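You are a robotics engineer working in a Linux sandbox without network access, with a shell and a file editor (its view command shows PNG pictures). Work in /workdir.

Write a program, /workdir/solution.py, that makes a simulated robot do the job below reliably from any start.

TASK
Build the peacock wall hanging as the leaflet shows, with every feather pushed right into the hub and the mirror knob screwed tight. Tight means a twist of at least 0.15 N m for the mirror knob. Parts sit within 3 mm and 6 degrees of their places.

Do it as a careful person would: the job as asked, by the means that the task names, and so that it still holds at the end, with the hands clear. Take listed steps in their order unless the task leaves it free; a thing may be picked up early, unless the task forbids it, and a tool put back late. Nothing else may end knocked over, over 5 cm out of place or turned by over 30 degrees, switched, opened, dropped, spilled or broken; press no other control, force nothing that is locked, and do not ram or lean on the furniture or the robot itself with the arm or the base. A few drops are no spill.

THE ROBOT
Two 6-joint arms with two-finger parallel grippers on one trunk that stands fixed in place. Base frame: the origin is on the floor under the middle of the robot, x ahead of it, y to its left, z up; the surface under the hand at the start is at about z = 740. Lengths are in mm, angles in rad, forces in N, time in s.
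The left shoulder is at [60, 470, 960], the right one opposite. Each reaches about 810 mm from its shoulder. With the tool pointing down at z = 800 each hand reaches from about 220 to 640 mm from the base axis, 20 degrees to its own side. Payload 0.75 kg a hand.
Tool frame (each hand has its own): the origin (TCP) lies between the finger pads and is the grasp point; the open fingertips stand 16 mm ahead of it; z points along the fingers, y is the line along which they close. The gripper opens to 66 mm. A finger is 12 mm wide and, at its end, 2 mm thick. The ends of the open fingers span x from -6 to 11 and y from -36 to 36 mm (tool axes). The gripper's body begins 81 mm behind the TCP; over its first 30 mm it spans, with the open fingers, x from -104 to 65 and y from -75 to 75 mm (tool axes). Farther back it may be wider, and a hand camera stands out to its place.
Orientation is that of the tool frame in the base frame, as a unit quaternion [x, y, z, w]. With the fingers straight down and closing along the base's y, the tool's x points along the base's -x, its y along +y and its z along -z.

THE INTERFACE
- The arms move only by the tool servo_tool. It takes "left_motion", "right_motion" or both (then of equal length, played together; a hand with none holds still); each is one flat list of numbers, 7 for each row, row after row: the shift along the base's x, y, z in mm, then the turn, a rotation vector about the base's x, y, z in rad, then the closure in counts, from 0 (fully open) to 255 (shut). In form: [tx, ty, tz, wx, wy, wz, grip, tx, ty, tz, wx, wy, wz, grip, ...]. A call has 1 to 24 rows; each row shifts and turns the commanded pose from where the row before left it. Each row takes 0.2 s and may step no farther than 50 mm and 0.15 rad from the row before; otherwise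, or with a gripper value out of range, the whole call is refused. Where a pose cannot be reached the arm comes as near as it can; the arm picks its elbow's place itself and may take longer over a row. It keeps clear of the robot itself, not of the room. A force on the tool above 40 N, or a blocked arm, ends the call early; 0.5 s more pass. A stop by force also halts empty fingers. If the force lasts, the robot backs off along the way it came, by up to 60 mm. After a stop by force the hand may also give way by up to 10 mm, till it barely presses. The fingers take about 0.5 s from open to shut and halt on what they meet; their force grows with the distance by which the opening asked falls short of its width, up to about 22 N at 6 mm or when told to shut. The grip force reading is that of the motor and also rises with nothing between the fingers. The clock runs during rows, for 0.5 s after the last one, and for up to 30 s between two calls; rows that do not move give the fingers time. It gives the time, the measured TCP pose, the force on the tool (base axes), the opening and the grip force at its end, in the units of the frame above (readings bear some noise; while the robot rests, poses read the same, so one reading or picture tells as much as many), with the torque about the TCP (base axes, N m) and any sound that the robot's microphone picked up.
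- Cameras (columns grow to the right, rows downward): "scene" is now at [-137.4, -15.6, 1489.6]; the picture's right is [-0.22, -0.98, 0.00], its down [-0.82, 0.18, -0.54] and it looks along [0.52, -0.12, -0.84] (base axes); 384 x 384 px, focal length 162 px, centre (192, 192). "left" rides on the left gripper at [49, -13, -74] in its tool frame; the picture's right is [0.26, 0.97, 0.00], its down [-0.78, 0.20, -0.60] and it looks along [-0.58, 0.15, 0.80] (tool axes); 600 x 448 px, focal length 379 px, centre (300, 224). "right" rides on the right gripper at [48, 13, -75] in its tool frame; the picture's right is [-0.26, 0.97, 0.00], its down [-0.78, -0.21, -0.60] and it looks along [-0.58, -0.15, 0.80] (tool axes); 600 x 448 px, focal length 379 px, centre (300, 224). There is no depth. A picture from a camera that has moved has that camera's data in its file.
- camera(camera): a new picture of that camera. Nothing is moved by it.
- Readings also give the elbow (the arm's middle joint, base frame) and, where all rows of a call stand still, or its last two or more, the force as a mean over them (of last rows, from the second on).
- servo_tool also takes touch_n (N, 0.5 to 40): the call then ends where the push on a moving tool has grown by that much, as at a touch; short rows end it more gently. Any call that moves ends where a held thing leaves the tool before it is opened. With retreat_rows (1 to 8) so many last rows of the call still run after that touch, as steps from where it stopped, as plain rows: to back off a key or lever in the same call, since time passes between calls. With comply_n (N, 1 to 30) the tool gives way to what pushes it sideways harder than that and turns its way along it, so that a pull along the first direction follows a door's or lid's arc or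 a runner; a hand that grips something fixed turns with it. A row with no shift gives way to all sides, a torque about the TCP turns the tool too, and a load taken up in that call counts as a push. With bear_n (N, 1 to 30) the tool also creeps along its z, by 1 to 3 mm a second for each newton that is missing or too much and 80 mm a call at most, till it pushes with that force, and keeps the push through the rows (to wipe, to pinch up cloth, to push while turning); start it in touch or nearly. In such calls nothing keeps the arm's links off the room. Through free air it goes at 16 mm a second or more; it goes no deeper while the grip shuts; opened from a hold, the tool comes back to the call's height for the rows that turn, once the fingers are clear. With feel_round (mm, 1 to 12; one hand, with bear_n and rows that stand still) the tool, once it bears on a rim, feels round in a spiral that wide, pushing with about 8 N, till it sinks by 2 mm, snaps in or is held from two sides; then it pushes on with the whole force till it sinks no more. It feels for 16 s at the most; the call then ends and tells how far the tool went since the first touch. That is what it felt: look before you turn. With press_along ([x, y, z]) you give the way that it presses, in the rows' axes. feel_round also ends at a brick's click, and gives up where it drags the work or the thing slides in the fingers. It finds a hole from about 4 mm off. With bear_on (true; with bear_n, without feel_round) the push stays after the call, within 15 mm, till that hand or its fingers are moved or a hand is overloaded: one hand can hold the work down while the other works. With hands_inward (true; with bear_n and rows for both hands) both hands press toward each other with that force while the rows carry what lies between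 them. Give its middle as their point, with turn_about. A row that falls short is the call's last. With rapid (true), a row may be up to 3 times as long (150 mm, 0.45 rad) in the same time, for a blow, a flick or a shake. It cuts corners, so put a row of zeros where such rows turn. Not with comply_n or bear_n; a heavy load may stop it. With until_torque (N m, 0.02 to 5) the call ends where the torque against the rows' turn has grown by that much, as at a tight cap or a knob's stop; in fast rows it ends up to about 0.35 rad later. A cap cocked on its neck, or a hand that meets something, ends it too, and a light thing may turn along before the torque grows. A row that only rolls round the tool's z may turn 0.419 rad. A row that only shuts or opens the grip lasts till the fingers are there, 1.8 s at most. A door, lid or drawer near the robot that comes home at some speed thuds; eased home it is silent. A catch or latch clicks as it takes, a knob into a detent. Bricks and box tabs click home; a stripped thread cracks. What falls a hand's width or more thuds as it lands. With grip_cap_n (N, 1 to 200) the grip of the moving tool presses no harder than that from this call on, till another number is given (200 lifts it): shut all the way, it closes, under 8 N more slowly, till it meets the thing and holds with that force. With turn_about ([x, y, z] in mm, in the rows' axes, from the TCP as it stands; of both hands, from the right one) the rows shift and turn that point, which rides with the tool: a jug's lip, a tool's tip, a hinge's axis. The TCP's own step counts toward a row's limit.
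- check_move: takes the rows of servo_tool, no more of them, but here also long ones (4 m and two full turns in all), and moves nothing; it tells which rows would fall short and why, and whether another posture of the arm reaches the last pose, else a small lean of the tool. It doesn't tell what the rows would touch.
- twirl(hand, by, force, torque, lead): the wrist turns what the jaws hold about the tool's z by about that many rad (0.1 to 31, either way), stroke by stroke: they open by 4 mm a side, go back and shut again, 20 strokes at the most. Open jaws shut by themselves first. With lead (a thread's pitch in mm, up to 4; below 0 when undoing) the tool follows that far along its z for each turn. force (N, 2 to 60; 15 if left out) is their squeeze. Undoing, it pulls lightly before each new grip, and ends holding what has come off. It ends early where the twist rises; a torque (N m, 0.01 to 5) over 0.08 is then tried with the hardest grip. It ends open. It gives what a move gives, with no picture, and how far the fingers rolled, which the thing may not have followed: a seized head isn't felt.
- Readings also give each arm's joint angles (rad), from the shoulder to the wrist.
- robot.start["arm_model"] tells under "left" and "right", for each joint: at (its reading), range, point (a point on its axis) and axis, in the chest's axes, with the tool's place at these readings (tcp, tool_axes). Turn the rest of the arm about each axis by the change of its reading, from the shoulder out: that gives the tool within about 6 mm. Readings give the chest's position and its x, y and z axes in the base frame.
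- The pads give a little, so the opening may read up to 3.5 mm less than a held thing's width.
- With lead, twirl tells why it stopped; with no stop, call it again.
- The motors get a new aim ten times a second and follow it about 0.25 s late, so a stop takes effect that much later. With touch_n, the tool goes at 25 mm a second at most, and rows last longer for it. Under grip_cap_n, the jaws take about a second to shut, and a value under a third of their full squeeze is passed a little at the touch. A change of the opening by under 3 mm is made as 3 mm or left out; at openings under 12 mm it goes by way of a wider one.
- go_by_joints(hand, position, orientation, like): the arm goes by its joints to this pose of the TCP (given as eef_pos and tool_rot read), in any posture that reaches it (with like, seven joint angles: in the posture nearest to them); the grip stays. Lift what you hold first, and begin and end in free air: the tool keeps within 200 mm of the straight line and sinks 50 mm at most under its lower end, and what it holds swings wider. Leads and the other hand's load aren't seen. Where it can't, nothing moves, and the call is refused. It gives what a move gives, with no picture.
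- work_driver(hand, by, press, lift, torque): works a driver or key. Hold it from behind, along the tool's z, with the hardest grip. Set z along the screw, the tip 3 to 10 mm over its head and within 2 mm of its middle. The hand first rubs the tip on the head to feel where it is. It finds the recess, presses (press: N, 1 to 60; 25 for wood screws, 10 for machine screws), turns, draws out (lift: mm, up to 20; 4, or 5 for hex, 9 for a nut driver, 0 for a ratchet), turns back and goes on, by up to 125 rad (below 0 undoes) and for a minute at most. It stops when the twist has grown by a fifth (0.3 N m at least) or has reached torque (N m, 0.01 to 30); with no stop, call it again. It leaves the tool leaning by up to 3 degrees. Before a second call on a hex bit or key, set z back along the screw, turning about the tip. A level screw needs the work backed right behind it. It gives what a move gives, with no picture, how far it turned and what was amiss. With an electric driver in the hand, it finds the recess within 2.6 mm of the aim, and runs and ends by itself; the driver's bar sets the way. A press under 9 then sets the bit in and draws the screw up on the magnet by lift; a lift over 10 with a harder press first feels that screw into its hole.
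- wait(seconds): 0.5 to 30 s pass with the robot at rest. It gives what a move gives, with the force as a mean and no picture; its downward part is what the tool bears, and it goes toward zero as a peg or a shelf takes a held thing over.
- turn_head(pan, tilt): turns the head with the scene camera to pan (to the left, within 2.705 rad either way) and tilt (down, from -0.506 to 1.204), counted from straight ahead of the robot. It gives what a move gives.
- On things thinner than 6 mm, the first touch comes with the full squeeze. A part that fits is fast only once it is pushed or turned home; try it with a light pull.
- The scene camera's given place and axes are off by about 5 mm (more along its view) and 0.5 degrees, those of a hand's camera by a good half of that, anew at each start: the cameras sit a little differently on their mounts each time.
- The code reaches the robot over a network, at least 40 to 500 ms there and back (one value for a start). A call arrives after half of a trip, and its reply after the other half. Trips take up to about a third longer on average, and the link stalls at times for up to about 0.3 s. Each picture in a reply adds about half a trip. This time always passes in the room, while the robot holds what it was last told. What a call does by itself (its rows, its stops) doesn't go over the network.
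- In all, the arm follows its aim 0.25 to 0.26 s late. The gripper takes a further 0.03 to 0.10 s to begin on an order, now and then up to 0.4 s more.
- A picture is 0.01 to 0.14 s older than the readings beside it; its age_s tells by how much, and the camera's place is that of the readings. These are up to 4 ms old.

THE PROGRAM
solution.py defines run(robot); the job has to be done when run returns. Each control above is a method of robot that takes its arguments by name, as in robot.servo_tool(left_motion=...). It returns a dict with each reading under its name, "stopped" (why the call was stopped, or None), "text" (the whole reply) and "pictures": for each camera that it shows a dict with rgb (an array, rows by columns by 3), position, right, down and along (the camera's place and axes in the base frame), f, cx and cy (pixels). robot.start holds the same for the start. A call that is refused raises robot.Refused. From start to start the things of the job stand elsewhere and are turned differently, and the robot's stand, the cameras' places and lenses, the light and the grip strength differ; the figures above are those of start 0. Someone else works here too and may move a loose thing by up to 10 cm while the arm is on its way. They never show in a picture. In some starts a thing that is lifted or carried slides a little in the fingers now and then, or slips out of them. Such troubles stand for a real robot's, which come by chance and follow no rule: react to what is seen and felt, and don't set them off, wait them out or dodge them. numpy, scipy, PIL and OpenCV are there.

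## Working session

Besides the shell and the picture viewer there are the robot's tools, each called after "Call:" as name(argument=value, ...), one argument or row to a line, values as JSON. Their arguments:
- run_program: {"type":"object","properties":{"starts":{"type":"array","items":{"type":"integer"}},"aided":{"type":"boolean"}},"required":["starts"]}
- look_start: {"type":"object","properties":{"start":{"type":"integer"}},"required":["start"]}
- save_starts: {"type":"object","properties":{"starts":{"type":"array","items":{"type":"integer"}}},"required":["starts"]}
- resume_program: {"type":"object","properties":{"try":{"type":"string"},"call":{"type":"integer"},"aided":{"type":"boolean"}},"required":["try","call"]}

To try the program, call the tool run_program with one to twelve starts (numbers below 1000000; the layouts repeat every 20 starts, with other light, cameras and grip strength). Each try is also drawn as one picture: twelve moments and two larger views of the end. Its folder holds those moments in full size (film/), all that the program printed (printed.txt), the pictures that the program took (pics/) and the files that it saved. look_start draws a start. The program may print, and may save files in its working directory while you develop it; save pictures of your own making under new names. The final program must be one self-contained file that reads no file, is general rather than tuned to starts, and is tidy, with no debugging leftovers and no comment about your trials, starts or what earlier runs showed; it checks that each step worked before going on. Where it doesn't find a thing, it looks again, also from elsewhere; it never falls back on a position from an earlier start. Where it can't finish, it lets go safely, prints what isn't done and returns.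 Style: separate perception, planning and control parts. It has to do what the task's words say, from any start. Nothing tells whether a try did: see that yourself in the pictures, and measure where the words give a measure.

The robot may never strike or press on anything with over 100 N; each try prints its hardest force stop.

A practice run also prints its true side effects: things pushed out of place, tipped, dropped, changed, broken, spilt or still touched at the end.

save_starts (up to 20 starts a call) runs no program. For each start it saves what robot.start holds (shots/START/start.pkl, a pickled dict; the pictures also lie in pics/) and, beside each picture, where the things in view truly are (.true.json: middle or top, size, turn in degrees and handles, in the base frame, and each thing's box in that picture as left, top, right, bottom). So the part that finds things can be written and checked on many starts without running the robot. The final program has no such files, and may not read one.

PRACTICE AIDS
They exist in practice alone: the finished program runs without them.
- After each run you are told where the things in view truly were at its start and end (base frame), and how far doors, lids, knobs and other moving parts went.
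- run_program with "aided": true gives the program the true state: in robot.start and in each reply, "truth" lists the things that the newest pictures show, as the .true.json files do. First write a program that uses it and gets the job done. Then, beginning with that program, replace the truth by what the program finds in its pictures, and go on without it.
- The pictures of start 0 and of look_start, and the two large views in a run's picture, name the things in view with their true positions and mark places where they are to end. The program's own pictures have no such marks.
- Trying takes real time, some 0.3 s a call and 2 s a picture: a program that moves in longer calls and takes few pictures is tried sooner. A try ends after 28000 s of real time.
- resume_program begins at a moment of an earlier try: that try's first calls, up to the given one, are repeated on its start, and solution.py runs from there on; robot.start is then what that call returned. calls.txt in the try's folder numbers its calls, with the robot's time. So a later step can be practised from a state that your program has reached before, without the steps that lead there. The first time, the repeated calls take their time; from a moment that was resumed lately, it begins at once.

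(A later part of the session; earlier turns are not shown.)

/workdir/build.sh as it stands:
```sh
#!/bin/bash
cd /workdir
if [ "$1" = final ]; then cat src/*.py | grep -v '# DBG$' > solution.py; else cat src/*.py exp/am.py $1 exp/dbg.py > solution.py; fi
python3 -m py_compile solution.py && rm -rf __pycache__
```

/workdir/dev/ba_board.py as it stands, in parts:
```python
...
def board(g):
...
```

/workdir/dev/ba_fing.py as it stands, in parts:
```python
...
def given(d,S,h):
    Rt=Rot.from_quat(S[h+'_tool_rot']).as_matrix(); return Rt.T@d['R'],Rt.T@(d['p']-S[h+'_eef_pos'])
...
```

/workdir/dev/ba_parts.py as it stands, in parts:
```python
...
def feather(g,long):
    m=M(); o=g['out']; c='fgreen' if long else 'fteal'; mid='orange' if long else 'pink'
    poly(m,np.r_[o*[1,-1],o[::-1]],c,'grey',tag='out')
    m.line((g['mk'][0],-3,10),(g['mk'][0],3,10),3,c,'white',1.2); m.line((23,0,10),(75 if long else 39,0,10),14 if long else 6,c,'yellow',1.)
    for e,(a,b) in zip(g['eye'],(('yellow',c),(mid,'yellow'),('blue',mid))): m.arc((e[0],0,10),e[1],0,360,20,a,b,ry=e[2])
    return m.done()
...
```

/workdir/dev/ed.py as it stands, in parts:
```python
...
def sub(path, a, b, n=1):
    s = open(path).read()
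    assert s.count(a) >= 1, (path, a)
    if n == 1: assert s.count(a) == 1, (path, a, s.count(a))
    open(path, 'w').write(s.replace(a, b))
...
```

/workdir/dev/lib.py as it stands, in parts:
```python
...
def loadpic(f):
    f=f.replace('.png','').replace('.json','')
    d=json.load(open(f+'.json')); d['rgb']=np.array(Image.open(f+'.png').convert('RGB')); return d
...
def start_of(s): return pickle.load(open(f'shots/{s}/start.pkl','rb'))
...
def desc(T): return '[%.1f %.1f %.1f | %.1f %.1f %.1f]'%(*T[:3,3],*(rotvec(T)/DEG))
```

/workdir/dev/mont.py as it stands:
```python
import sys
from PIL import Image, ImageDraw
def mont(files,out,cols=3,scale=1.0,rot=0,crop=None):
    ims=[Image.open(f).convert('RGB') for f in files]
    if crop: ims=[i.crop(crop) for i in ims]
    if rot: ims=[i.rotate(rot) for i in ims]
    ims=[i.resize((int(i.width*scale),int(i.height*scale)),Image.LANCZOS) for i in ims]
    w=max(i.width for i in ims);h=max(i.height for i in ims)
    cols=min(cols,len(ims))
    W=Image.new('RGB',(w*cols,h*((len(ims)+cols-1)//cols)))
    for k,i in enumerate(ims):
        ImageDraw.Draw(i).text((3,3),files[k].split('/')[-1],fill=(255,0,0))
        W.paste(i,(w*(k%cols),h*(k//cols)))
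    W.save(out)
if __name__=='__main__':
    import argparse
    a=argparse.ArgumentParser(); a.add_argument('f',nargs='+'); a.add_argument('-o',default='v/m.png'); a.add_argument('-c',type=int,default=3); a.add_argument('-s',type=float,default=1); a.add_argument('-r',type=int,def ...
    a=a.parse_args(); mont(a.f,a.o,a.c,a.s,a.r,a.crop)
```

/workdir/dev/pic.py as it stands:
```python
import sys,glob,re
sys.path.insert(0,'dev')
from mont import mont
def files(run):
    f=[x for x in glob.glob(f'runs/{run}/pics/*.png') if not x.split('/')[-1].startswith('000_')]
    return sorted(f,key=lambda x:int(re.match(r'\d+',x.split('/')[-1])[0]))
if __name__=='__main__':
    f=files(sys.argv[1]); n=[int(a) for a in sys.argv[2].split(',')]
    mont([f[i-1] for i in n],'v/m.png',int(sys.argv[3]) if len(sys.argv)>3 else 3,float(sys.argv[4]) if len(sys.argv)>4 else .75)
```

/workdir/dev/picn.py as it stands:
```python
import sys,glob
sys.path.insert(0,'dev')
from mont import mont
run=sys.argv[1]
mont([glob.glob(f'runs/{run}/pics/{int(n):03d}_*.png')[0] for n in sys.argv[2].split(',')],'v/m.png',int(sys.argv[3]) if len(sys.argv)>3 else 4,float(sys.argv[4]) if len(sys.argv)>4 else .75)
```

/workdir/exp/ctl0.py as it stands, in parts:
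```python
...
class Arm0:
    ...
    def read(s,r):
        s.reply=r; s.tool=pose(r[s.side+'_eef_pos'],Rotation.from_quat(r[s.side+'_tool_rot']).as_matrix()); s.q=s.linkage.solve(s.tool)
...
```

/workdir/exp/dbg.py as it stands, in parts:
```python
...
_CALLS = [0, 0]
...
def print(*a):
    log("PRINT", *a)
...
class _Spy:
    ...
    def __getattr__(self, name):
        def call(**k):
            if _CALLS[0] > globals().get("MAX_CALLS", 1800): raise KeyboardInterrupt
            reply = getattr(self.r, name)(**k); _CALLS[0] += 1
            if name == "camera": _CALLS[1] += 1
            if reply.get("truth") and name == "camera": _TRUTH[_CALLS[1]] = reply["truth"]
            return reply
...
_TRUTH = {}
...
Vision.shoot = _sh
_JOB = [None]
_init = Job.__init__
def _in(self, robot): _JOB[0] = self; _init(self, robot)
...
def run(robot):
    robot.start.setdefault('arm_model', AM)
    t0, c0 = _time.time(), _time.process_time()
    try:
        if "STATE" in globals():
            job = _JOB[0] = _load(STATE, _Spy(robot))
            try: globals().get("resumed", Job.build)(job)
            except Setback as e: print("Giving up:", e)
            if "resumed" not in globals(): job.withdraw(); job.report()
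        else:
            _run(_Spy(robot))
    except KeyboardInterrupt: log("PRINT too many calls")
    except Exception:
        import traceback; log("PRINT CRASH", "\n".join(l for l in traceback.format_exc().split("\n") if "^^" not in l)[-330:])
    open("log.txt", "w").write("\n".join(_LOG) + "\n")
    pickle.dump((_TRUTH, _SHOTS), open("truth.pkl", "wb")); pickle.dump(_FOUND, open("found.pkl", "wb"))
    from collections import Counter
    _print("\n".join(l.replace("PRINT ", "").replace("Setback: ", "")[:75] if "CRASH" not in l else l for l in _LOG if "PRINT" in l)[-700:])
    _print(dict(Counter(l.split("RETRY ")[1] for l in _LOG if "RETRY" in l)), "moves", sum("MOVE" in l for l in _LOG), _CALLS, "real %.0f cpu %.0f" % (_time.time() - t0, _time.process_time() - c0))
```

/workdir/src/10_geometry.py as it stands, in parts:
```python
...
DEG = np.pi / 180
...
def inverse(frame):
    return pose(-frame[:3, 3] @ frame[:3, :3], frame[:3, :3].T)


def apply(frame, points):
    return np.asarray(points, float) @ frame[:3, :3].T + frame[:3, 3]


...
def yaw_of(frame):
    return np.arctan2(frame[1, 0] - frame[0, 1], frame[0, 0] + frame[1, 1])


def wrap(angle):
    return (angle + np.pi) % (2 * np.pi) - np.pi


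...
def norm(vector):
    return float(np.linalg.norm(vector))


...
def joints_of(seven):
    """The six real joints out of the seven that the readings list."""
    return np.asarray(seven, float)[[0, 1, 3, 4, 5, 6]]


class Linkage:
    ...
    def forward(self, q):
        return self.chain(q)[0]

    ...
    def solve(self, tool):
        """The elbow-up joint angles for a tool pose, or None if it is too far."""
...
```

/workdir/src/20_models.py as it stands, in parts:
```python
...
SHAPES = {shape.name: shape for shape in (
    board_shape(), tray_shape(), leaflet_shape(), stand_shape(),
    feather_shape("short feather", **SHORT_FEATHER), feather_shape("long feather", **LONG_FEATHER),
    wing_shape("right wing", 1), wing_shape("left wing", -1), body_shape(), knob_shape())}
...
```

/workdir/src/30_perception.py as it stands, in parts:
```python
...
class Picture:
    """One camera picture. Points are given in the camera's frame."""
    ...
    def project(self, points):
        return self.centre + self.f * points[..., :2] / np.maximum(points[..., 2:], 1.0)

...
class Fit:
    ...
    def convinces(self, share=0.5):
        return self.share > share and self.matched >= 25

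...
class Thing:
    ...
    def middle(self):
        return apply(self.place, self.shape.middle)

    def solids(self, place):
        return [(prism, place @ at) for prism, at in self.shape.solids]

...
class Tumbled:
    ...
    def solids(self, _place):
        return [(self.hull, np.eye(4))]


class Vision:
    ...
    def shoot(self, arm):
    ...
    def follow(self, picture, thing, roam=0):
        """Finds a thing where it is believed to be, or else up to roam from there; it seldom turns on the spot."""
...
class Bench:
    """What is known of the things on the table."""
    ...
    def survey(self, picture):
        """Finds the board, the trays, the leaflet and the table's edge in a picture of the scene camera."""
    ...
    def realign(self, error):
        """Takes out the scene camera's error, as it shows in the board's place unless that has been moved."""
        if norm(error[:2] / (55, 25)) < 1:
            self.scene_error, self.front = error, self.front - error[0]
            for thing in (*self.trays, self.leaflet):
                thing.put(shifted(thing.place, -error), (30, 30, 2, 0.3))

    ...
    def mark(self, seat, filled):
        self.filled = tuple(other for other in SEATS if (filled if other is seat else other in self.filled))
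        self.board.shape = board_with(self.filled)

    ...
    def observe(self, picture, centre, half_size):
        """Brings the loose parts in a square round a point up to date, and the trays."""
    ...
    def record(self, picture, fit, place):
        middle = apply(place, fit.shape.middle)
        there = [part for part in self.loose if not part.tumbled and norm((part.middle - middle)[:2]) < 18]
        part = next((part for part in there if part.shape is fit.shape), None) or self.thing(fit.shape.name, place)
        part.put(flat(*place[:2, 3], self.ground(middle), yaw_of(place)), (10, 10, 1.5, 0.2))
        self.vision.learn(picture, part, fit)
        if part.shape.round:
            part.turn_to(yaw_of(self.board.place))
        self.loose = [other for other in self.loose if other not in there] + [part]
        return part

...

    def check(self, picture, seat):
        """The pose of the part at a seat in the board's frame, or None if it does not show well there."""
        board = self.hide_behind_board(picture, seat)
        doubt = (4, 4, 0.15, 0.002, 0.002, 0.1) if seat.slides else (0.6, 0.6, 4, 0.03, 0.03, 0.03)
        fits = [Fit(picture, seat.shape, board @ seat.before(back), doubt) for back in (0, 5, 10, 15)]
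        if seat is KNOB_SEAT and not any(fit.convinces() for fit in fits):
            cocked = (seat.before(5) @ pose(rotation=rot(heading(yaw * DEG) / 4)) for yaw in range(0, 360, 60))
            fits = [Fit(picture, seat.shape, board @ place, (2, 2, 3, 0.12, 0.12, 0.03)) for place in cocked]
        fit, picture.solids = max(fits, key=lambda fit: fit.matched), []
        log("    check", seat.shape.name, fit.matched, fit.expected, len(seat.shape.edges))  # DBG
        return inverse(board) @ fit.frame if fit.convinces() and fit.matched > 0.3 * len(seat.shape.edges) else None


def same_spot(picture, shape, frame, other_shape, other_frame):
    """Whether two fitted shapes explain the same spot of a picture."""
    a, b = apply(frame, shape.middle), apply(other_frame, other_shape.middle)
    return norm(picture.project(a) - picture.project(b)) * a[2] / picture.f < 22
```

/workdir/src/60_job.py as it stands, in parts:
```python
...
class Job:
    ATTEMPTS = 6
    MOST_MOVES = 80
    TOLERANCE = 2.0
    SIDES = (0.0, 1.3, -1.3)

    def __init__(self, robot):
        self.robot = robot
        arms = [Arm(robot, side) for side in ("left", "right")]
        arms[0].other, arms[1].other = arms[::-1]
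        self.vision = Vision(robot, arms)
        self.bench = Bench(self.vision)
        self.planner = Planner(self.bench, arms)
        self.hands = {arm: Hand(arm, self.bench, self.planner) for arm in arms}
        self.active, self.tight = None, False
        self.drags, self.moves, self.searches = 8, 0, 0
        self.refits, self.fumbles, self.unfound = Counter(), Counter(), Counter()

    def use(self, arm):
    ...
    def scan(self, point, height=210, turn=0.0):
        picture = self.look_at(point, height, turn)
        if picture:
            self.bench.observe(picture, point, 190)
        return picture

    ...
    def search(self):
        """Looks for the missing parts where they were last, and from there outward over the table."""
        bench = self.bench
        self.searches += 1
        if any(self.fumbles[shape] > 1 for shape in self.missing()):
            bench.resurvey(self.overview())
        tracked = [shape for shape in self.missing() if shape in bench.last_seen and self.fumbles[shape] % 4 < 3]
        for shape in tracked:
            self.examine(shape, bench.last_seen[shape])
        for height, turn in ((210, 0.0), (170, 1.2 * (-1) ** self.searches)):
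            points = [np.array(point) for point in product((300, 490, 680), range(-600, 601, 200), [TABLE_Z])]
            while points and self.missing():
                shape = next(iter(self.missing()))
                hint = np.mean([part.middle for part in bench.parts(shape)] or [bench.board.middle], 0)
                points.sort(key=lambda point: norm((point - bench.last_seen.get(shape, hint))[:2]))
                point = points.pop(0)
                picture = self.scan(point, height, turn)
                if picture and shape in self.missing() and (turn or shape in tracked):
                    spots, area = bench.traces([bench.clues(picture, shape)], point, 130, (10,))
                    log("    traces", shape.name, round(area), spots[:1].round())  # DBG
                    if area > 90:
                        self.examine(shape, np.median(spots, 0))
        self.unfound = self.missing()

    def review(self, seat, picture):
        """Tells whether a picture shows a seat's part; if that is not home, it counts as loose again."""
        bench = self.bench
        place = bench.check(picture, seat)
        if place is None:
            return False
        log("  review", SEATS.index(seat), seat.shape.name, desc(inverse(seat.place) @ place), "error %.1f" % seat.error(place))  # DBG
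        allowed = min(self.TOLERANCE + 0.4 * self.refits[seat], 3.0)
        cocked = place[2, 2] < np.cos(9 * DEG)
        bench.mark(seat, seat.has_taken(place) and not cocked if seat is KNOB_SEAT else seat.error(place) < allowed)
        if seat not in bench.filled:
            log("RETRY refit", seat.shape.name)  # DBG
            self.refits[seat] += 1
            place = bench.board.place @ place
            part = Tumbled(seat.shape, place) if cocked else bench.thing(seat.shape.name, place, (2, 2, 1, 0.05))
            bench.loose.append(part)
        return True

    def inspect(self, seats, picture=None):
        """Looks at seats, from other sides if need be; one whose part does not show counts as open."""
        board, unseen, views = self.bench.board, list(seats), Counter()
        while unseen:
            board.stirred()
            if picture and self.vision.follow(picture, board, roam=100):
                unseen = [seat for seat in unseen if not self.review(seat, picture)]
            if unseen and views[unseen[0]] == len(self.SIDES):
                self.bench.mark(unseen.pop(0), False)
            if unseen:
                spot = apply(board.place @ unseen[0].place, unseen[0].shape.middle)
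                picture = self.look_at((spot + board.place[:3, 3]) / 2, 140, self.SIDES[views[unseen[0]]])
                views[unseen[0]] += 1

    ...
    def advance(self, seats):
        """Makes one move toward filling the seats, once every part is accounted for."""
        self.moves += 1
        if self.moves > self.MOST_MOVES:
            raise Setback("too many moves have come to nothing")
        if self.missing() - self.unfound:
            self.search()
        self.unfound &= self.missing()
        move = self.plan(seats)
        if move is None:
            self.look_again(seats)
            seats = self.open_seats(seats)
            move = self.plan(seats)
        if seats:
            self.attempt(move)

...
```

```bash
cd /workdir && cat > dev/off.py <<'EOF'
"""offline perception on the pictures of a run without logs"""
exec(open('dev/lib.py').read())
def log(*a):
    if LOUD: print(*a)
LOUD=False
def st(v): return '[%.1f %.1f %.1f | %.1f %.1f %.1f]' % (*v[:3], *(v[3:] / DEG))
class Off:
    def __init__(s,run):
        s.run=run; s.start=start_of(int(run.split('start')[1])%20); s.job=Job(s); s.arms={a.side:a for a in s.job.hands}
        s.given={h:inverse(a.linkage.forward(joints_of(s.start[h+'_joint angles'])))@Picture(s.start['pictures'][h]).read_pose for h,a in s.arms.items()}
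    def camera(s,camera): return {'pictures':{camera:s.data}}
    def pic(s,n,opening=66):
        f=glob.glob(f'runs/{s.run}/pics/{n:03d}_*.png')[0]; s.data=loadpic(f); side=f.split('_')[-1][:-4]
        if side=='scene': return Picture(s.data)
        a=s.arms[side]; a.joints=a.linkage.solve(Picture(s.data).read_pose@inverse(s.given[side])); a.opening=opening
        return s.job.vision.shoot(a)
    def prepare(s):
        ns=sorted(int(f.split('/')[-1].split('_')[0]) for f in glob.glob(f'runs/{s.run}/pics/*.png')); ns=[n for n in ns if n]
        s.pic(ns[0]); s.pic(ns[1]); b=s.job.bench; assert b.survey(s.pic(ns[2])); before=b.board.middle
        for n in ns[3:9]: s.job.vision.follow(s.pic(n),b.board,roam=140)
        b.realign((before-b.board.middle)*(1,1,0)); s.ns=ns
EOF
cat > /tmp/t1.py <<'EOF'
exec(open('dev/off.py').read())
o=Off('065_start7719'); o.prepare(); b=o.job.bench; v=o.job.vision
print([desc(t.place) for t in b.trays], desc(b.board.place))
v.follow(o.pic(296),b.board,roam=140); print(desc(b.board.place))
LOUD=True
for n in (299,305,307,309,317,319,321,323,325,328,348):
    print('---',n); p=o.pic(n); b.observe(p,np.array([425,315,745.]),130); print([(q.shape.name,q.middle.round()) for q in b.loose])
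EOF
python3 /tmp/t1.py 2>&1 | cut -c1-200 | grep -v "fit.* 0\.[23]"; python3 dev/picn.py 065_start7719 281,283,289,292,294,296,299,305 4 0.75
```

```text
['[484.1 325.4 740.0 | 0.0 0.0 4.0]', '[484.1 -354.6 740.0 | 0.0 0.0 2.0]'] [494.6 -54.4 749.9 | 0.0 0.0 -5.7]
[494.6 -54.4 749.9 | 0.0 0.0 -5.7]
--- 299
    observe []
[]
--- 305
    observe []
[]
--- 307
    tray 76 84 [485.4 322.0 737.4 | 0.0 0.0 3.1]
      fit long feather 0.83 153 157 [424.3 373.1 741.8 | -0.0 -0.1 -86.8]
      fit long feather 0.72 53 166 [438.6 192.6 743.2 | 0.0 0.0 95.9]
      fit long feather 0.71 49 176 [381.9 358.4 743.4 | 0.0 -0.0 -58.1]
      fit long feather 0.69 49 175 [470.6 362.1 743.2 | -0.0 0.0 -117.4]
      fit long feather 0.65 47 166 [480.7 209.9 742.3 | -0.1 -0.0 125.0]
      fit long feather 0.68 43 180 [383.1 206.3 742.4 | 0.0 0.0 59.0]
      fit short feather 0.49 29 116 [431.7 330.0 745.5 | 0.0 0.0 -89.7]
      fit knob 0.52 15 83 [425.3 281.3 741.1 | -0.0 -0.0 -0.0]
      fit short feather 0.44 22 114 [434.3 231.9 744.9 | -0.0 0.0 96.8]
      fit short feather 0.44 17 126 [380.0 280.2 745.0 | 0.0 -0.0 0.8]
      fit short feather 0.4 22 125 [473.3 257.0 745.8 | 0.0 -0.0 152.1]
      fit short feather 0.42 17 126 [469.9 309.9 745.9 | 0.0 -0.0 -144.7]
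    observe [('long feather', [428.0, 320.0, 754.0], -87)]
[('long feather', array([428., 320., 754.]))]
--- 309
    tray 108 129 [486.7 321.9 738.1 | 0.0 0.0 3.3]
      fit long feather 0.75 123 149 [425.1 372.5 743.1 | -0.0 -0.1 -86.8]
      fit long feather 0.68 51 171 [469.9 363.6 742.5 | -0.1 -0.0 -115.9]
      fit long feather 0.71 42 166 [362.4 341.9 743.6 | 0.0 0.1 -41.1]
      fit long feather 0.68 49 180 [400.7 197.9 743.8 | 0.0 0.0 71.2]
      fit long feather 0.7 29 155 [340.0 283.7 743.7 | -0.0 0.1 -0.5]
      fit long feather 0.65 32 180 [351.8 236.9 744.3 | -0.0 0.1 30.7]
      fit knob 0.55 22 84 [427.7 281.6 739.5 | 0.0 0.0 0.0]
      fit short feather 0.49 28 126 [415.2 331.4 747.6 | 0.0 0.0 -78.3]
    observe [('long feather', [428.0, 319.0, 754.0], -87)]
[('long feather', array([428., 319., 754.]))]
--- 317
    tray 79 91 [487.1 324.2 738.3 | 0.0 0.0 3.4]
      fit long feather 0.83 152 174 [424.2 374.2 744.9 | 0.1 -0.1 -86.7]
      fit long feather 0.66 54 128 [383.0 361.5 744.1 | 0.0 0.0 -58.7]
      fit long feather 0.68 57 175 [438.3 194.9 744.3 | 0.0 -0.0 95.6]
      fit long feather 0.7 48 172 [470.1 364.7 744.5 | -0.0 -0.0 -116.9]
      fit long feather 0.67 50 178 [391.8 203.2 744.9 | -0.0 0.0 65.2]
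      fit long feather 0.65 46 176 [482.3 212.2 744.1 | 0.0 0.0 126.0]
      fit knob 0.55 21 76 [427.4 283.5 739.8 | 0.0 -0.0 0.0]
      fit short feather 0.48 19 126 [420.4 334.2 745.4 | -0.0 -0.0 -78.8]
      fit short feather 0.42 23 124 [407.7 239.9 745.6 | -0.0 -0.0 63.7]
      fit short feather 0.44 15 102 [379.5 284.7 745.6 | 0.0 -0.0 -0.0]
      fit short feather 0.42 18 115 [472.6 309.3 745.3 | -0.0 0.0 -151.7]
      fit short feather 0.41 15 125 [460.7 247.4 745.4 | -0.0 -0.0 127.6]
    observe [('long feather', [427.0, 321.0, 755.0], -87)]
[('long feather', array([427., 321., 755.]))]
--- 319
    tray 69 113 [489.0 322.5 738.3 | 0.0 0.0 3.2]
    tray 28 35 [484.6 -368.0 740.1 | 0.0 0.0 2.3]
      fit long feather 0.43 42 51 [425.1 373.2 745.8 | 0.0 -0.0 -86.3]
    observe [('long feather', [429.0, 320.0, 755.0], -86)]
[('long feather', array([429., 320., 755.]))]
--- 321
    tray 92 94 [484.2 324.5 738.3 | 0.0 0.0 3.3]
      fit long feather 0.83 157 180 [422.9 373.6 743.3 | 0.1 -0.2 -86.8]
      fit long feather 0.71 54 154 [381.3 361.1 744.1 | -0.0 0.1 -58.9]
      fit long feather 0.66 52 159 [436.0 194.6 744.6 | 0.0 0.0 95.4]
      fit long feather 0.68 47 171 [468.9 363.8 743.6 | -0.0 -0.0 -117.3]
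      fit long feather 0.62 49 158 [389.3 203.1 743.7 | -0.0 0.0 64.6]
      fit long feather 0.63 43 179 [480.3 211.7 744.3 | 0.0 0.0 125.9]
      fit knob 0.56 16 83 [425.3 282.6 741.7 | -0.0 0.0 -0.0]
      fit short feather 0.5 20 126 [418.8 334.6 745.0 | -0.0 -0.0 -81.2]
      fit short feather 0.41 23 115 [457.5 245.4 745.0 | 0.0 0.0 128.2]
      fit short feather 0.45 18 114 [377.6 284.9 745.6 | -0.0 -0.0 0.1]
      fit short feather 0.42 22 126 [405.3 240.5 745.6 | -0.0 -0.0 63.2]
      fit short feather 0.42 18 119 [467.7 314.6 744.2 | -0.0 0.0 -144.4]
    observe [('long feather', [426.0, 321.0, 754.0], -87)]
[('long feather', array([426., 321., 754.]))]
--- 323
    tray 43 45 [488.5 323.0 738.3 | 0.0 0.0 3.5]
      fit long feather 0.72 119 144 [425.7 371.3 744.2 | 0.0 -0.0 -86.7]
      fit long feather 0.54 47 80 [451.6 194.2 744.3 | 0.0 0.0 103.3]
      fit long feather 0.66 38 158 [373.7 350.7 744.1 | 0.0 0.1 -50.1]
      fit long feather 0.63 37 158 [484.0 354.2 743.9 | -0.0 -0.0 -126.3]
      fit long feather 0.54 26 90 [345.2 257.5 745.0 | 0.0 0.0 16.5]
      fit long feather 0.63 24 163 [344.7 308.2 744.6 | 0.0 0.1 -16.7]
      fit short feather 0.51 20 113 [420.9 331.1 745.7 | -0.0 -0.0 -78.4]
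      fit knob 0.41 16 60 [429.1 280.4 739.6 | 0.0 0.0 0.0]
      fit short feather 0.4 21 77 [421.5 233.0 745.5 | 0.0 -0.0 79.0]
      fit short feather 0.48 18 112 [380.3 282.5 746.3 | 0.0 -0.0 -0.2]
      fit short feather 0.42 24 111 [470.4 312.6 744.4 | -0.0 -0.0 -143.8]
    observe [('long feather', [429.0, 318.0, 755.0], -87), ('long feather', [439.0, 245.0, 755.0], 103)]
[('long feather', array([429., 318., 755.])), ('long feather', array([439., 245., 755.]))]
--- 325
    tray 45 68 [488.5 323.0 738.3 | 0.0 0.0 3.5]
      fit long feather 0.84 134 152 [424.9 371.2 745.4 | -0.0 -0.0 -86.8]
      fit long feather 0.71 36 172 [383.9 359.4 744.2 | 0.0 0.0 -59.3]
      fit long feather 0.69 38 169 [468.7 362.6 745.6 | -0.0 0.0 -115.7]
      fit long feather 0.64 28 177 [354.2 235.4 744.6 | 0.0 0.0 31.8]
      fit long feather 0.64 24 163 [349.0 320.3 745.4 | -0.0 -0.0 -25.6]
      fit long feather 0.63 19 177 [517.5 299.9 742.2 | 0.0 -0.0 -168.9]
      fit knob 0.51 17 78 [425.7 282.8 741.2 | 0.0 -0.0 0.0]
      fit short feather 0.5 16 120 [429.7 327.3 764.2 | -0.0 0.0 -87.1]
      fit short feather 0.42 17 125 [476.6 299.4 746.8 | -0.0 -0.0 -161.7]
      fit short feather 0.44 14 125 [380.0 282.4 745.6 | -0.0 -0.0 2.4]
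      fit short feather 0.4 10 103 [449.1 237.8 746.5 | 0.0 -0.0 112.5]
    follow long feather 46 108
    observe [('long feather', [428.0, 318.0, 755.0], -87)]
[('long feather', array([439., 245., 755.])), ('long feather', array([428., 318., 755.]))]
--- 328
    tray 76 83 [486.2 323.0 739.0 | 0.0 0.0 3.1]
      fit long feather 0.87 175 180 [425.1 372.3 744.3 | -0.0 -0.0 -86.7]
      fit long feather 0.71 53 166 [427.3 193.0 744.0 | -0.0 0.0 88.1]
      fit long feather 0.7 53 176 [384.6 360.3 744.1 | 0.0 -0.0 -59.5]
      fit long feather 0.68 48 164 [473.9 204.7 744.0 | -0.0 -0.0 119.1]
      fit long feather 0.69 42 174 [483.3 355.2 744.3 | -0.0 0.0 -126.2]
      fit long feather 0.66 45 180 [383.8 206.4 744.0 | 0.0 0.0 58.8]
      fit knob 0.52 11 84 [429.5 281.7 739.6 | 0.0 -0.0 -0.0]
      fit short feather 0.46 19 116 [421.7 330.6 745.4 | 0.0 0.0 -80.5]
      fit short feather 0.41 23 124 [436.0 233.0 745.6 | -0.0 0.0 95.0]
      fit short feather 0.41 18 126 [474.2 305.6 746.1 | -0.0 0.0 -152.8]
      fit short feather 0.41 18 126 [380.8 282.5 745.7 | 0.0 -0.0 0.9]
    follow long feather 50 161
    observe [('long feather', [428.0, 319.0, 755.0], -87)]
[('long feather', array([428., 319., 755.]))]
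--- 348
    tray 41 41 [486.0 322.8 739.0 | 0.0 0.0 3.2]
      fit long feather 0.71 106 110 [425.1 373.4 745.3 | 0.0 -0.1 -86.7]
      fit long feather 0.64 36 119 [470.1 364.0 743.5 | 0.0 -0.0 -116.2]
      fit long feather 0.67 42 170 [451.4 196.5 745.6 | 0.0 0.0 103.6]
      fit long feather 0.67 40 170 [404.4 198.0 745.3 | -0.0 -0.0 73.3]
      fit short feather 0.48 39 100 [425.5 341.8 771.8 | -0.3 -0.1 -86.9]
      fit long feather 0.65 37 173 [492.0 220.1 745.6 | 0.0 0.0 133.8]
      fit long feather 0.65 23 176 [508.6 327.4 746.1 | -0.0 -0.0 -151.1]
      fit knob 0.51 19 75 [430.6 282.2 737.6 | 0.0 0.0 0.0]
      fit short feather 0.4 18 115 [470.0 253.9 745.1 | 0.0 0.0 143.9]
      fit short feather 0.42 15 125 [477.2 301.0 746.8 | -0.0 -0.0 -161.5]
      fit short feather 0.43 10 124 [380.6 285.0 746.5 | -0.0 -0.0 -0.5]
    observe [('long feather', [428.0, 321.0, 755.0], -87)]
[('long feather', array([428., 321., 755.]))]
```

View /workdir/v/m.png

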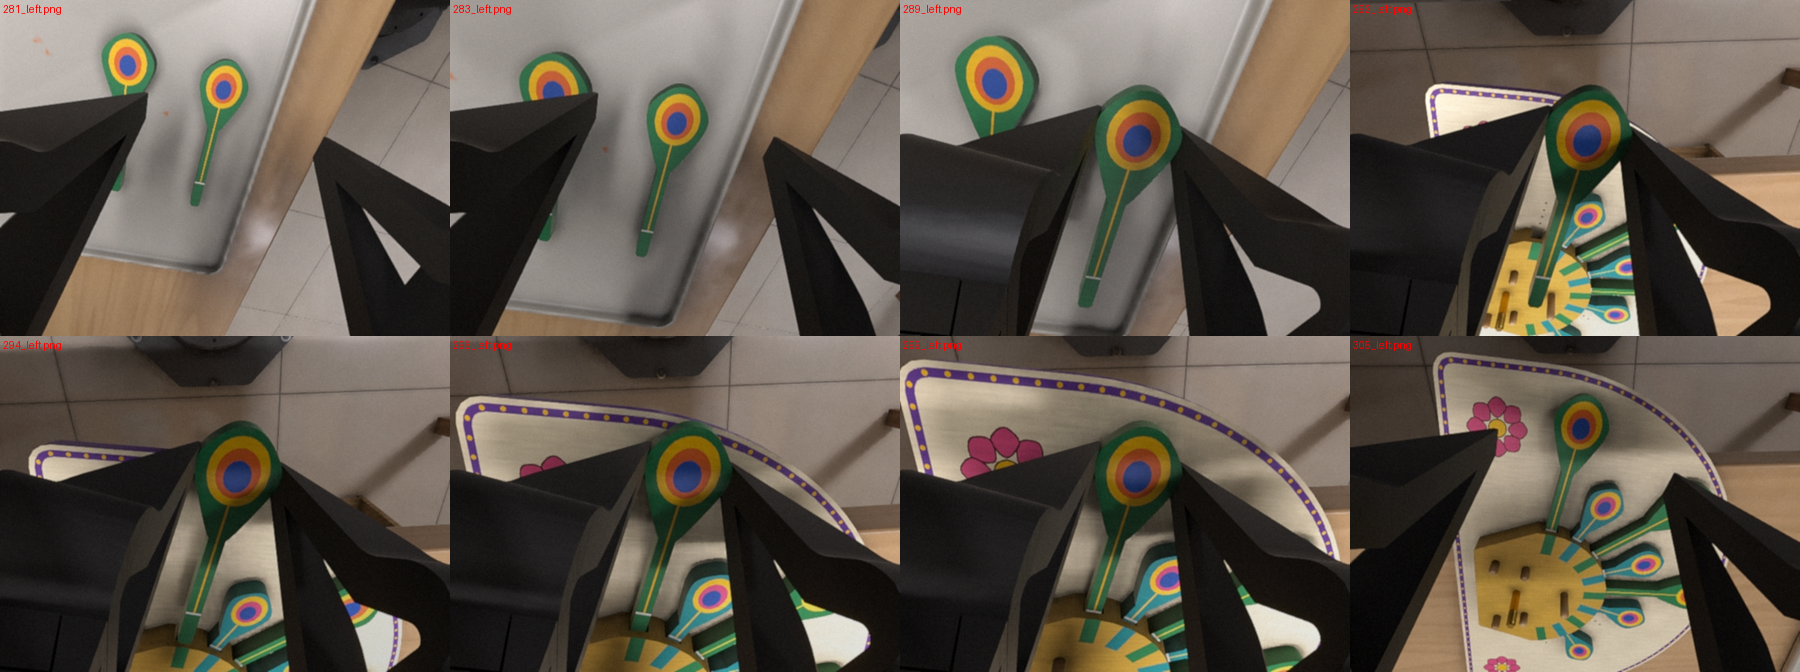

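```bash
cd /workdir && grep -n "class Shape" -A 95 src/20_models.py | head -130; grep -n "class Prism" -A 32 src/*.py | head -50; grep -n "same_spot" src/*.py dev/*.py
```

```text
103:class Shape:
104-    """What a thing looks like: samples of its edges, coloured patches and solids."""
105-    EDGE = np.dtype([("point", float, 3), ("tangent", float, 3), ("contrast", float, 3),
106-                     ("width", float), ("wall", float)])
107-
108-    def __init__(self, name, colour=None, back="wood", ground="grey"):
109-        self.name, self.colour, self.back, self.ground = name, colour, back, ground
110-        self.edges = np.zeros(0, self.EDGE)
111-        self.patches = []
112-        self.solids = []
113-        self.outline, self.middle, self.round, self.hides_own_edges = None, np.zeros(3), False, True
114-        self.holes, self.look_alikes = [], []
115-
116-    def add_edges(self, points, tangents, left, right, width=0.0, wall=0.0, strength=1.0):
117-        """Steps from the colour left to right, or with a width, lines of right on left."""
118-        edges = np.zeros(len(points), self.EDGE)
119-        edges["point"], edges["width"], edges["wall"] = points, width, wall
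120-        edges["tangent"] = unit(tangents)
121-        edges["contrast"] = strength * np.log(np.add(COLOURS[right], 12.0) / np.add(COLOURS[left], 12.0))
122-        self.edges = np.r_[self.edges, edges]
123-
124-    def add_path(self, corners, z, left, right, closed=False, step=2.5, **style):
125-        corners = np.c_[corners, np.full(len(corners), z)]
126-        for a, b in list(zip(corners, np.roll(corners, -1, 0)))[:None if closed else -1]:
127-            count = max(1, round(norm(b - a) / step))
128-            self.add_edges(a + np.outer((np.arange(count) + 0.5) / count, b - a), b - a, left, right, **style)
129-
130-    def add_ring(self, centre, a, b, z, inner, outer, count, **style):
131-        ring = ellipse((0, 0), a, b, count=count)
132-        tangents = np.c_[-ring[:, 1] * a / b, ring[:, 0] * b / a, np.zeros(count)]
133-        self.add_edges(np.c_[ring + centre, np.full(count, z)], tangents, inner, outer, **style)
134-
135-    def add_oval(self, centre, a, b, z, inner, outer, count, **style):
136-        self.add_ring(centre, a, b, z, inner, outer, count, **style)
137-        self.add_patch(ellipse(centre, a, b), z, inner)
138-
139-    def add_hole(self, centre, radius, lining):
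140-        self.add_ring(centre, radius, radius, PART_THICKNESS, lining, self.colour, count=12)
141-        self.add_patch(ellipse(centre, radius), PART_THICKNESS, "dark")
142-        self.holes.append(centre)
143-
144-    def add_dots(self, centres, z, ground, colour, width):
145-        for tangent in np.eye(3)[:2]:
146-            self.add_edges(np.c_[centres, np.full(len(centres), z)], tangent, ground, colour, width=width)
147-
148-    def add_patch(self, outline, z, colour):
149-        self.patches.append((colour, np.c_[outline, np.full(len(outline), z)]))
150-
151-    def add_solid(self, outline, bottom, top):
152-        if not self.solids:
153-            self.outline = np.array(outline, float)
154-            self.middle = np.r_[(self.outline.min(0) + self.outline.max(0)) / 2, top]
155-        self.solids.append((Prism(outline, bottom, top), np.eye(4)))
156-
157-    def add_slab(self, outline, ground="grey"):
158-        self.add_path(outline, PART_THICKNESS, self.colour, ground, closed=True, wall=PART_THICKNESS)
159-        self.add_patch(outline, PART_THICKNESS, self.colour)
160-        self.add_solid(outline, 0, PART_THICKNESS)
161-
162-    @property
163-    def centre(self):
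164-        return self.middle * (1, 1, 0.5)
165-
166-    @cached_property
167-    def rim(self):
168-        """Points all round the outline, at the level of the origin."""
169-        ends = zip(self.outline, np.roll(self.outline, -1, 0))
170-        points = np.vstack([np.linspace(a, b, 1 + int(norm(b - a) / 10), endpoint=False) for a, b in ends])
171-        return np.c_[points, np.zeros(len(points))]
172-
173-    @cached_property
174-    def corners(self):
175-        """Points all round the outline, at the bottom and at the top."""
176-        return np.r_[self.rim, self.rim + UP * self.middle[2]]
177-
178-    @cached_property
179-    def skin(self):
180-        """Samples of a part's whole surface: their points, outward areas and colours' numbers; -1 for a wall."""
181-        prism, names, step = self.solids[0][0], list(COLOURS), 3.5
182-        ticks = (np.arange(-20, 21) * step + middle for middle in self.middle[:2])
183-        face = np.array([(x, y, prism.top) for x, y in product(*ticks)])
184-        face = face[prism.distance(face) < -0.3]
185-        paints, backs = (np.full(len(face), names.index(colour)) for colour in (self.colour, self.back))
186-        for colour, outline in self.patches:
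187-            paints[Prism(outline[:, :2], 0, 0).distance(face) < -0.6] = names.index(colour)
188-        for hole in self.holes:
189-            backs[np.linalg.norm(face[:, :2] - hole, axis=1) < 3.2] = names.index("dark")
190-        samples = [(point, UP * step ** 2, colour) for point, colour in zip(face, paints)]
191-        samples += [(point * (1, 1, 0), -UP * step ** 2, colour) for point, colour in zip(face, backs)]
192-        for (a, b), share in product(zip(self.rim, np.roll(self.rim, -1, 0)), (1 / 6, 1 / 2, 5 / 6)):
193-            samples.append((a + (b - a + UP * prism.top) * share, np.cross(b - a, UP) * prism.top / 3, -1))
194-        return [np.array(column) for column in zip(*samples)]
195-
196-    def joined(self, other, at, firmly):
197-        """This shape with another one on it, whose edges count only if it sits there firmly."""
198-        result = copy(self)
src/20_models.py:81:class Prism:
src/20_models.py-82-    """An upright solid, kept as a map of the distance from its outline."""
src/20_models.py-83-    CELL = 0.5
src/20_models.py-84-    BORDER = 24
src/20_models.py-85-
src/20_models.py-86-    def __init__(self, outline, bottom, top):
src/20_models.py-87-        self.outline, self.bottom, self.top = np.asarray(outline, float), bottom, top
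src/20_models.py-88-        self.corner = self.outline.min(0) - self.BORDER
src/20_models.py-89-        size = np.ceil((np.ptp(self.outline, axis=0) + 2 * self.BORDER) / self.CELL).astype(int)
src/20_models.py-90-        inside = np.zeros(size[::-1], np.uint8)
src/20_models.py-91-        corners = np.round(((self.outline - self.corner) / self.CELL - 0.5) * 16).astype(np.int32)
src/20_models.py-92-        cv2.fillPoly(inside, [corners], 1, shift=4)
src/20_models.py-93-        self.map = self.CELL * (cv2.distanceTransform(1 - inside, cv2.DIST_L2, 5)
src/20_models.py-94-                                - cv2.distanceTransform(inside, cv2.DIST_L2, 5))
src/20_models.py-95-
src/20_models.py-96-    def distance(self, points):
src/20_models.py-97-        """How far points lie outside of the outline, seen from above; below 0 inside."""
src/20_models.py-98-        cells = np.clip((points[..., :2] - self.corner) / self.CELL, 0, np.array(self.map.shape[::-1]) - 1)
src/20_models.py-99-        cells = cells.astype(int)
src/20_models.py-100-        return self.map[cells[..., 1], cells[..., 0]]
src/20_models.py-101-
src/20_models.py-102-
src/20_models.py-103-class Shape:
src/20_models.py-104-    """What a thing looks like: samples of its edges, coloured patches and solids."""
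src/20_models.py-105-    EDGE = np.dtype([("point", float, 3), ("tangent", float, 3), ("contrast", float, 3),
src/20_models.py-106-                     ("width", float), ("wall", float)])
src/20_models.py-107-
src/20_models.py-108-    def __init__(self, name, colour=None, back="wood", ground="grey"):
src/20_models.py-109-        self.name, self.colour, self.back, self.ground = name, colour, back, ground
src/20_models.py-110-        self.edges = np.zeros(0, self.EDGE)
src/20_models.py-111-        self.patches = []
src/20_models.py-112-        self.solids = []
src/20_models.py-113-        self.outline, self.middle, self.round, self.hides_own_edges = None, np.zeros(3), False, True
src/30_perception.py:651:                    and not any(same_spot(picture, fit.shape, fit.frame, *other) for other in taken)):
src/30_perception.py:744:def same_spot(picture, shape, frame, other_shape, other_frame):
```

```bash
cd /workdir && python3 - <<'EOF'
import sys
sys.path.insert(0,'dev')
from pic import files
for r in ('7706','7716','7710'):
    f=files('065_start'+r)
    print(r,' '.join(x.split('/')[-1][:-4].replace('_right','r').replace('_left','l').replace('_scene','s') for x in f))
EOF
```

```text
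7706 002l 005r 009s 011l 014l 016l 020r 023r 025r 028r 030r 034l 036l 039l 041l 044l 046l 049l 052l 054l 066l 069l 071l 083l 087l 089l 100l 103l 105l 116l 118l 121l 131l 135r 137r 143r 146r 149r 151r 154r 160r 163l 166l 170l 173l 175l 181l 184r 187r 192r 195r 198r 200r 203r 208r 211r 213r 218r 222r 224r 226r 229r 234r 237r 239r 244r 248r 256l 258l 264l 269l 271l 273l 276l 281l 283l 286l 288l 293l 296l 298l 301l 304l 309l 311l 313l 319l 323l 325l 327l 330l 336l 338l 340l 345l 351l 353l 355l 358l 363l 367l 369l 374l 378l 381l 383l 386l 391l 394l 396l 402l 405l 412l 414l 420l 424l 426l 428l 431l 436l 439l 441l 443l 446l 455l 458r 460r 465r 469r 477l 479l 484l 490l 492l 494l 496l 501l 505r 507r 512r 516r 524l 526l 531l 534l 536l 539l 541l 546l 548l 550l 552l 556l 559l 564l 566l 568l 573l 576l 581l 583l 585l 587l 591l 594l 599l 601l 604l 606l 615l 618r 620r 625r 628r 637l 639l 644l 648l 650l 652l 654l 656l 658l 663l 666l 668l 671r 673r 677r 680r 685r 688l 690l 694l 697l 702l 704l 707l 709l 713l 716l 721l 724r 726r 730r 733r 738r 741l 743l 747r 749r 754r 757r 759r 761r 766r 769l 771l 773l 775l 781l 799l 816l 834l 851l 896l 941l 986l 1000l 1017l 1019l 1021l 1023l 1027l 1030l 1035l 1037l 1039l 1044l 1047l 1052l 1054l 1056l
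7716 002l 006r 010s 012l 015l 018l 022r 024r 027r 029r 032r 036l 038l 041l 043l 055l 058l 060l 072l 074l 077l 088l 092r 095r 101r 105r 107r 109r 113r 118r 121r 123r 125r 131r 133r 136r 138r 141r 147r 149r 152r 157r 160r 162r 164r 167r 173r 176l 179l 189l 192r 194r 200r 203r 205r 208r 211r 216r 220l 223r 225r 230r 233r 238r 242l 244l 246l 251l 255l 257l 259l 262l 267l 270l 272l 277l 280l 283l 285l 288l 290l 293l 299l 301l 303l 308l 312l 320r 322r 328r 330r 332r 334r 337r 343r 346l 348l 353l 358l 360l 362l 365l 370l 372l 374l 384l 386l 388l 393l 399l 406l 408l 414l 417l 419l 421l 424l 429l 432l 434l 440l 444l 446l 448l 451l 457l 459l 461l 464r 466r 469r 471r 475r 477r 479r 482r 485r 487r 492r 496r 498r 500r 512r 514r 516r 529r 531r 533r 543r 545r 547r 552r 557l 559l 568l 571r 573r 578r 583r 592l 594l 599l 602l 604l 607l 615l 617l 622l 624l 626l 629r 631r 635r 638r 644r 646r 648r 652r 655r 660r 664l 666l 670l 673l 679l 683r 685r 689r 692r 697r 699r 701r 707l 710r 713r 717r 720r 725r 729l 731l 735l 738l 743l 745l 747l 751r 753r 758r 762r 764r 766r 768r 770r 772r 777r 780l 782l 785r 787r 793r 796r 798r 800r 805r 808l 810l 812l 814l 820l 838l 855l 873l 890l 935l 980l 1024l 1041l 1043l
7710 002l 005r 009s 011l 014l 017l 021r 023r 026r 028r 031r 035l 037l 041r 045l 048l 050l 053l 056l 058l 061l 064l 066l 077l 080l 082l 093l 097r 100r 105r 109r 111r 114r 117r 123r 125r 127r 133r 137r 139r 141r 145r 150r 154l 156l 161l 164l 169l 173r 175r 181r 184r 186r 188r 192r 197r 199r 202r 207r 211r 218r 220r 226r 229r 231r 233r 237r 242r 245l 248l 250l 255l 260l 262l 264l 267l 272l 275l 277l 282l 284l 286l 289l 292l 297l 299l 301l 307l 310l 312l 314l 317l 322l 325l 327l 332l 337l 339l 341l 344l 349l 351l 353l 359l 362l 370r 372r 378r 382r 384r 386r 390r 395r 398l 400l 402l 405r 407r 413r 417r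 419r 421r 434r 436r 438r 450r 452r 455r 467r 469r 471r 484r 486r 491r 495l 498r 500r 506r 510r 512r 514r 527r 529r 531r 542r 544r 546r 551r 555l 557l 559l 561l 563l 566r 568r 573r 577r 579r 581r 586r 588r 590r 592r 597r 600l 602l 604l 607l 609l 611l 615r 617r 622r 627r 629r 631r 636r 640l 643l 645l 647l 652l 654l 656l 660l 663l 668l 670l 672l 677l 680l 685l 687l 689l 691l 693l 699l 717l 734l 752l 797l 842l 886l 931l 941l 954l 956l
```

```bash
cd /workdir && cat dev/ed.py && cat > /tmp/e.py <<'EOF'
exec(open('dev/ed.py').read())
sub(M,'''    @cached_property
    def rim(self):
''','''    @cached_property
    def landmarks(self):
        """The middle of the top face, and the point of it that lies deepest within the outline."""
        prism = self.solids[0][0]
        cell = np.unravel_index(prism.map.argmin(), prism.map.shape)[::-1]
        return np.array([self.middle, [*(prism.corner + np.multiply(cell, prism.CELL)), prism.top]])

    @cached_property
    def rim(self):
''')
sub(P,'''    """Whether two fitted shapes explain the same spot of a picture."""
    a, b = apply(frame, shape.middle), apply(other_frame, other_shape.middle)
    return norm(picture.project(a) - picture.project(b)) * a[2] / picture.f < 22
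''','''    """Whether two fitted shapes explain the same spot of a picture, such as the round eye of a feather."""
    a, b = apply(frame, shape.landmarks), apply(other_frame, other_shape.landmarks)
    return np.any(np.linalg.norm(picture.project(a) - picture.project(b), axis=1) * a[:, 2] / picture.f < (22, 12))
''')
sub(P,'''        there = [part for part in self.loose if not part.tumbled and norm((part.middle - middle)[:2]) < 18]
''','''        there = [part for part in self.loose if not part.tumbled and np.linalg.norm(
            (apply(part.place, part.shape.landmarks) - apply(place, fit.shape.landmarks))[:, :2], axis=1).min() < 18]
''')
sub(P,'''    def check(self, picture, seat):
        """The pose of the part at a seat in the board's frame, or None if it does not show well there."""
''','''    def check(self, picture, seat, share=0.5):
        """The pose of the part at a seat in the board's frame, or None unless that share of its edges shows there."""
''')
sub(P,'''        return inverse(board) @ fit.frame if fit.convinces() and fit.matched > 0.3 * len(seat.shape.edges) else None
''','''        shows = fit.convinces(share) and fit.matched > 0.6 * share * len(seat.shape.edges)
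        return inverse(board) @ fit.frame if shows else None
''')
sub(J,'MOST_MOVES = 80','MOST_MOVES = 40')
sub(J,'''        self.drags, self.moves, self.searches = 8, 0, 0
        self.refits, self.fumbles, self.unfound = Counter(), Counter(), Counter()
''','''        self.drags, self.searches = 8, 0
        self.moves, self.refits, self.overlooked, self.fumbles, self.unfound = (Counter() for _ in range(5))
''')
sub(J,'''        self.moves += 1
        if self.moves > self.MOST_MOVES:
''','''        self.moves[len(self.bench.filled)] += 1
        if self.moves[len(self.bench.filled)] > self.MOST_MOVES:
''')
sub(J,'''        place = bench.check(picture, seat)
        if place is None:
            return False
''','''        place = bench.check(picture, seat, np.clip(0.57 - 0.07 * self.overlooked[seat], 0.36, 0.5))
        if place is None:
            return False
''')
sub(J,'''                self.bench.mark(unseen.pop(0), False)
''','''                self.overlooked[unseen[0]] += 1
                self.bench.mark(unseen.pop(0), False)
''')
sub(J,'''        """Looks for the missing parts where they were last, and from there outward over the table."""
        bench = self.bench
        self.searches += 1
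''','''        """Looks for the missing parts where they were last and from there outward, each time from other sides."""
        bench, aside = self.bench, 0.4 * np.sin(self.searches)
        self.searches += 1
''')
sub(J,'picture = self.scan(point, height, turn)\n','picture = self.scan(point, height, turn + aside)\n')
EOF
python3 /tmp/e.py && python3 /tmp/t1.py 2>&1 | grep -v "fit\|tray" | cut -c1-200; python3 - <<'EOF'
exec(open('dev/lib.py').read())
for k,s in SHAPES.items(): print(k,s.landmarks.round(1).tolist())
EOF
```

```text
import re
G,M,P,L,C,J = ['src/%s.py' % n for n in ('10_geometry','20_models','30_perception','40_planning','50_control','60_job')]
def sub(path, a, b, n=1):
    s = open(path).read()
    assert s.count(a) >= 1, (path, a)
    if n == 1: assert s.count(a) == 1, (path, a, s.count(a))
    open(path, 'w').write(s.replace(a, b))
def between(path, a, b, new):
    s = open(path).read(); i = s.index(a); j = s.index(b, i + 1) if b else len(s)
    open(path, 'w').write(s[:i] + new + s[j:])
['[484.1 325.4 740.0 | 0.0 0.0 4.0]', '[484.1 -354.6 740.0 | 0.0 0.0 2.0]'] [494.6 -54.4 749.9 | 0.0 0.0 -5.7]
[494.6 -54.4 749.9 | 0.0 0.0 -5.7]
--- 299
    observe []
[]
--- 305
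    observe []
[]
--- 307
    observe [('long feather', [428.0, 320.0, 754.0], -87)]
[('long feather', array([428., 320., 754.]))]
--- 309
    observe [('long feather', [428.0, 319.0, 754.0], -87)]
[('long feather', array([428., 319., 754.]))]
--- 317
    observe [('long feather', [427.0, 321.0, 755.0], -87)]
[('long feather', array([427., 321., 755.]))]
--- 319
    observe [('long feather', [429.0, 320.0, 755.0], -86)]
[('long feather', array([429., 320., 755.]))]
--- 321
    observe [('long feather', [426.0, 321.0, 754.0], -87)]
[('long feather', array([426., 321., 754.]))]
--- 323
    observe [('long feather', [429.0, 318.0, 755.0], -87)]
[('long feather', array([429., 318., 755.]))]
--- 325
    observe [('long feather', [428.0, 318.0, 755.0], -87)]
[('long feather', array([428., 318., 755.]))]
--- 328
    observe [('long feather', [428.0, 319.0, 755.0], -87)]
[('long feather', array([428., 319., 755.]))]
--- 348
    observe [('long feather', [428.0, 321.0, 755.0], -87)]
[('long feather', array([428., 321., 755.]))]
board [[0.0, 45.0, 0.0], [-1.0, 45.0, 0.0]]
tray [[0.0, 0.0, 5.0], [-30.0, 0.0, 5.0]]
leaflet [[100.0, 0.0, 50.0], [100.0, -110.0, 50.0]]
stand [[28.0, 0.0, 825.0], [28.0, -550.0, 825.0]]
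short feather [[32.0, 0.0, 10.0], [50.5, 0.0, 10.0]]
long feather [[53.0, 0.0, 10.0], [89.5, -0.2, 10.0]]
right wing [[31.5, -17.0, 10.0], [27.5, -16.5, 10.0]]
left wing [[-31.5, -17.0, 10.0], [-27.5, -16.0, 10.0]]
body [[1.1, 14.5, 10.0], [0.0, -12.5, 10.0]]
knob [[0.0, 0.0, 14.0], [-0.5, -0.5, 14.0]]
```

```bash
cd /workdir && python3 - <<'EOF'
s=open('exp/dbg.py').read()
add='''_record = Bench.record
def _rec(self, picture, fit, place):
    part = _record(self, picture, fit, place); T = _TRUTH.get(_CALLS[1])
    if T:
        key = part.shape.name.split()[-1] if "feather" not in part.shape.name else part.shape.name
        errs = [(norm((np.array(t["centre"]) - part.middle)[:2]), 0 if part.shape.round else abs(wrap(t["yaw"] * DEG - yaw_of(part.place))) / DEG) for t in T if key in t["name"] and "tray" not in t["name"]]
        if not any(e < 12 and a < 12 for e, a in errs): log("RETRY ghost", part.shape.name, "RETRY", fit.matched, fit.expected, round(fit.score, 2), desc(part.place), np.round(min(errs, default=(-1, -1))))
    return part
Bench.record = _rec
_JOB = [None]
'''
assert s.count('_JOB = [None]\n')==1
s=s.replace('_JOB = [None]\n',add).replace('l.split("RETRY ")[1]','l.split("RETRY ")[1].strip()').replace('"MAX_CALLS", 1800','"MAX_CALLS", 1600')
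open('exp/dbg.py','w').write(s)
EOF
./build.sh && df -h /workdir | tail -1 && du -sh runs
```

```text
/dev/vda        252G  3.3G   78G   5% /
1.7G	runs
```

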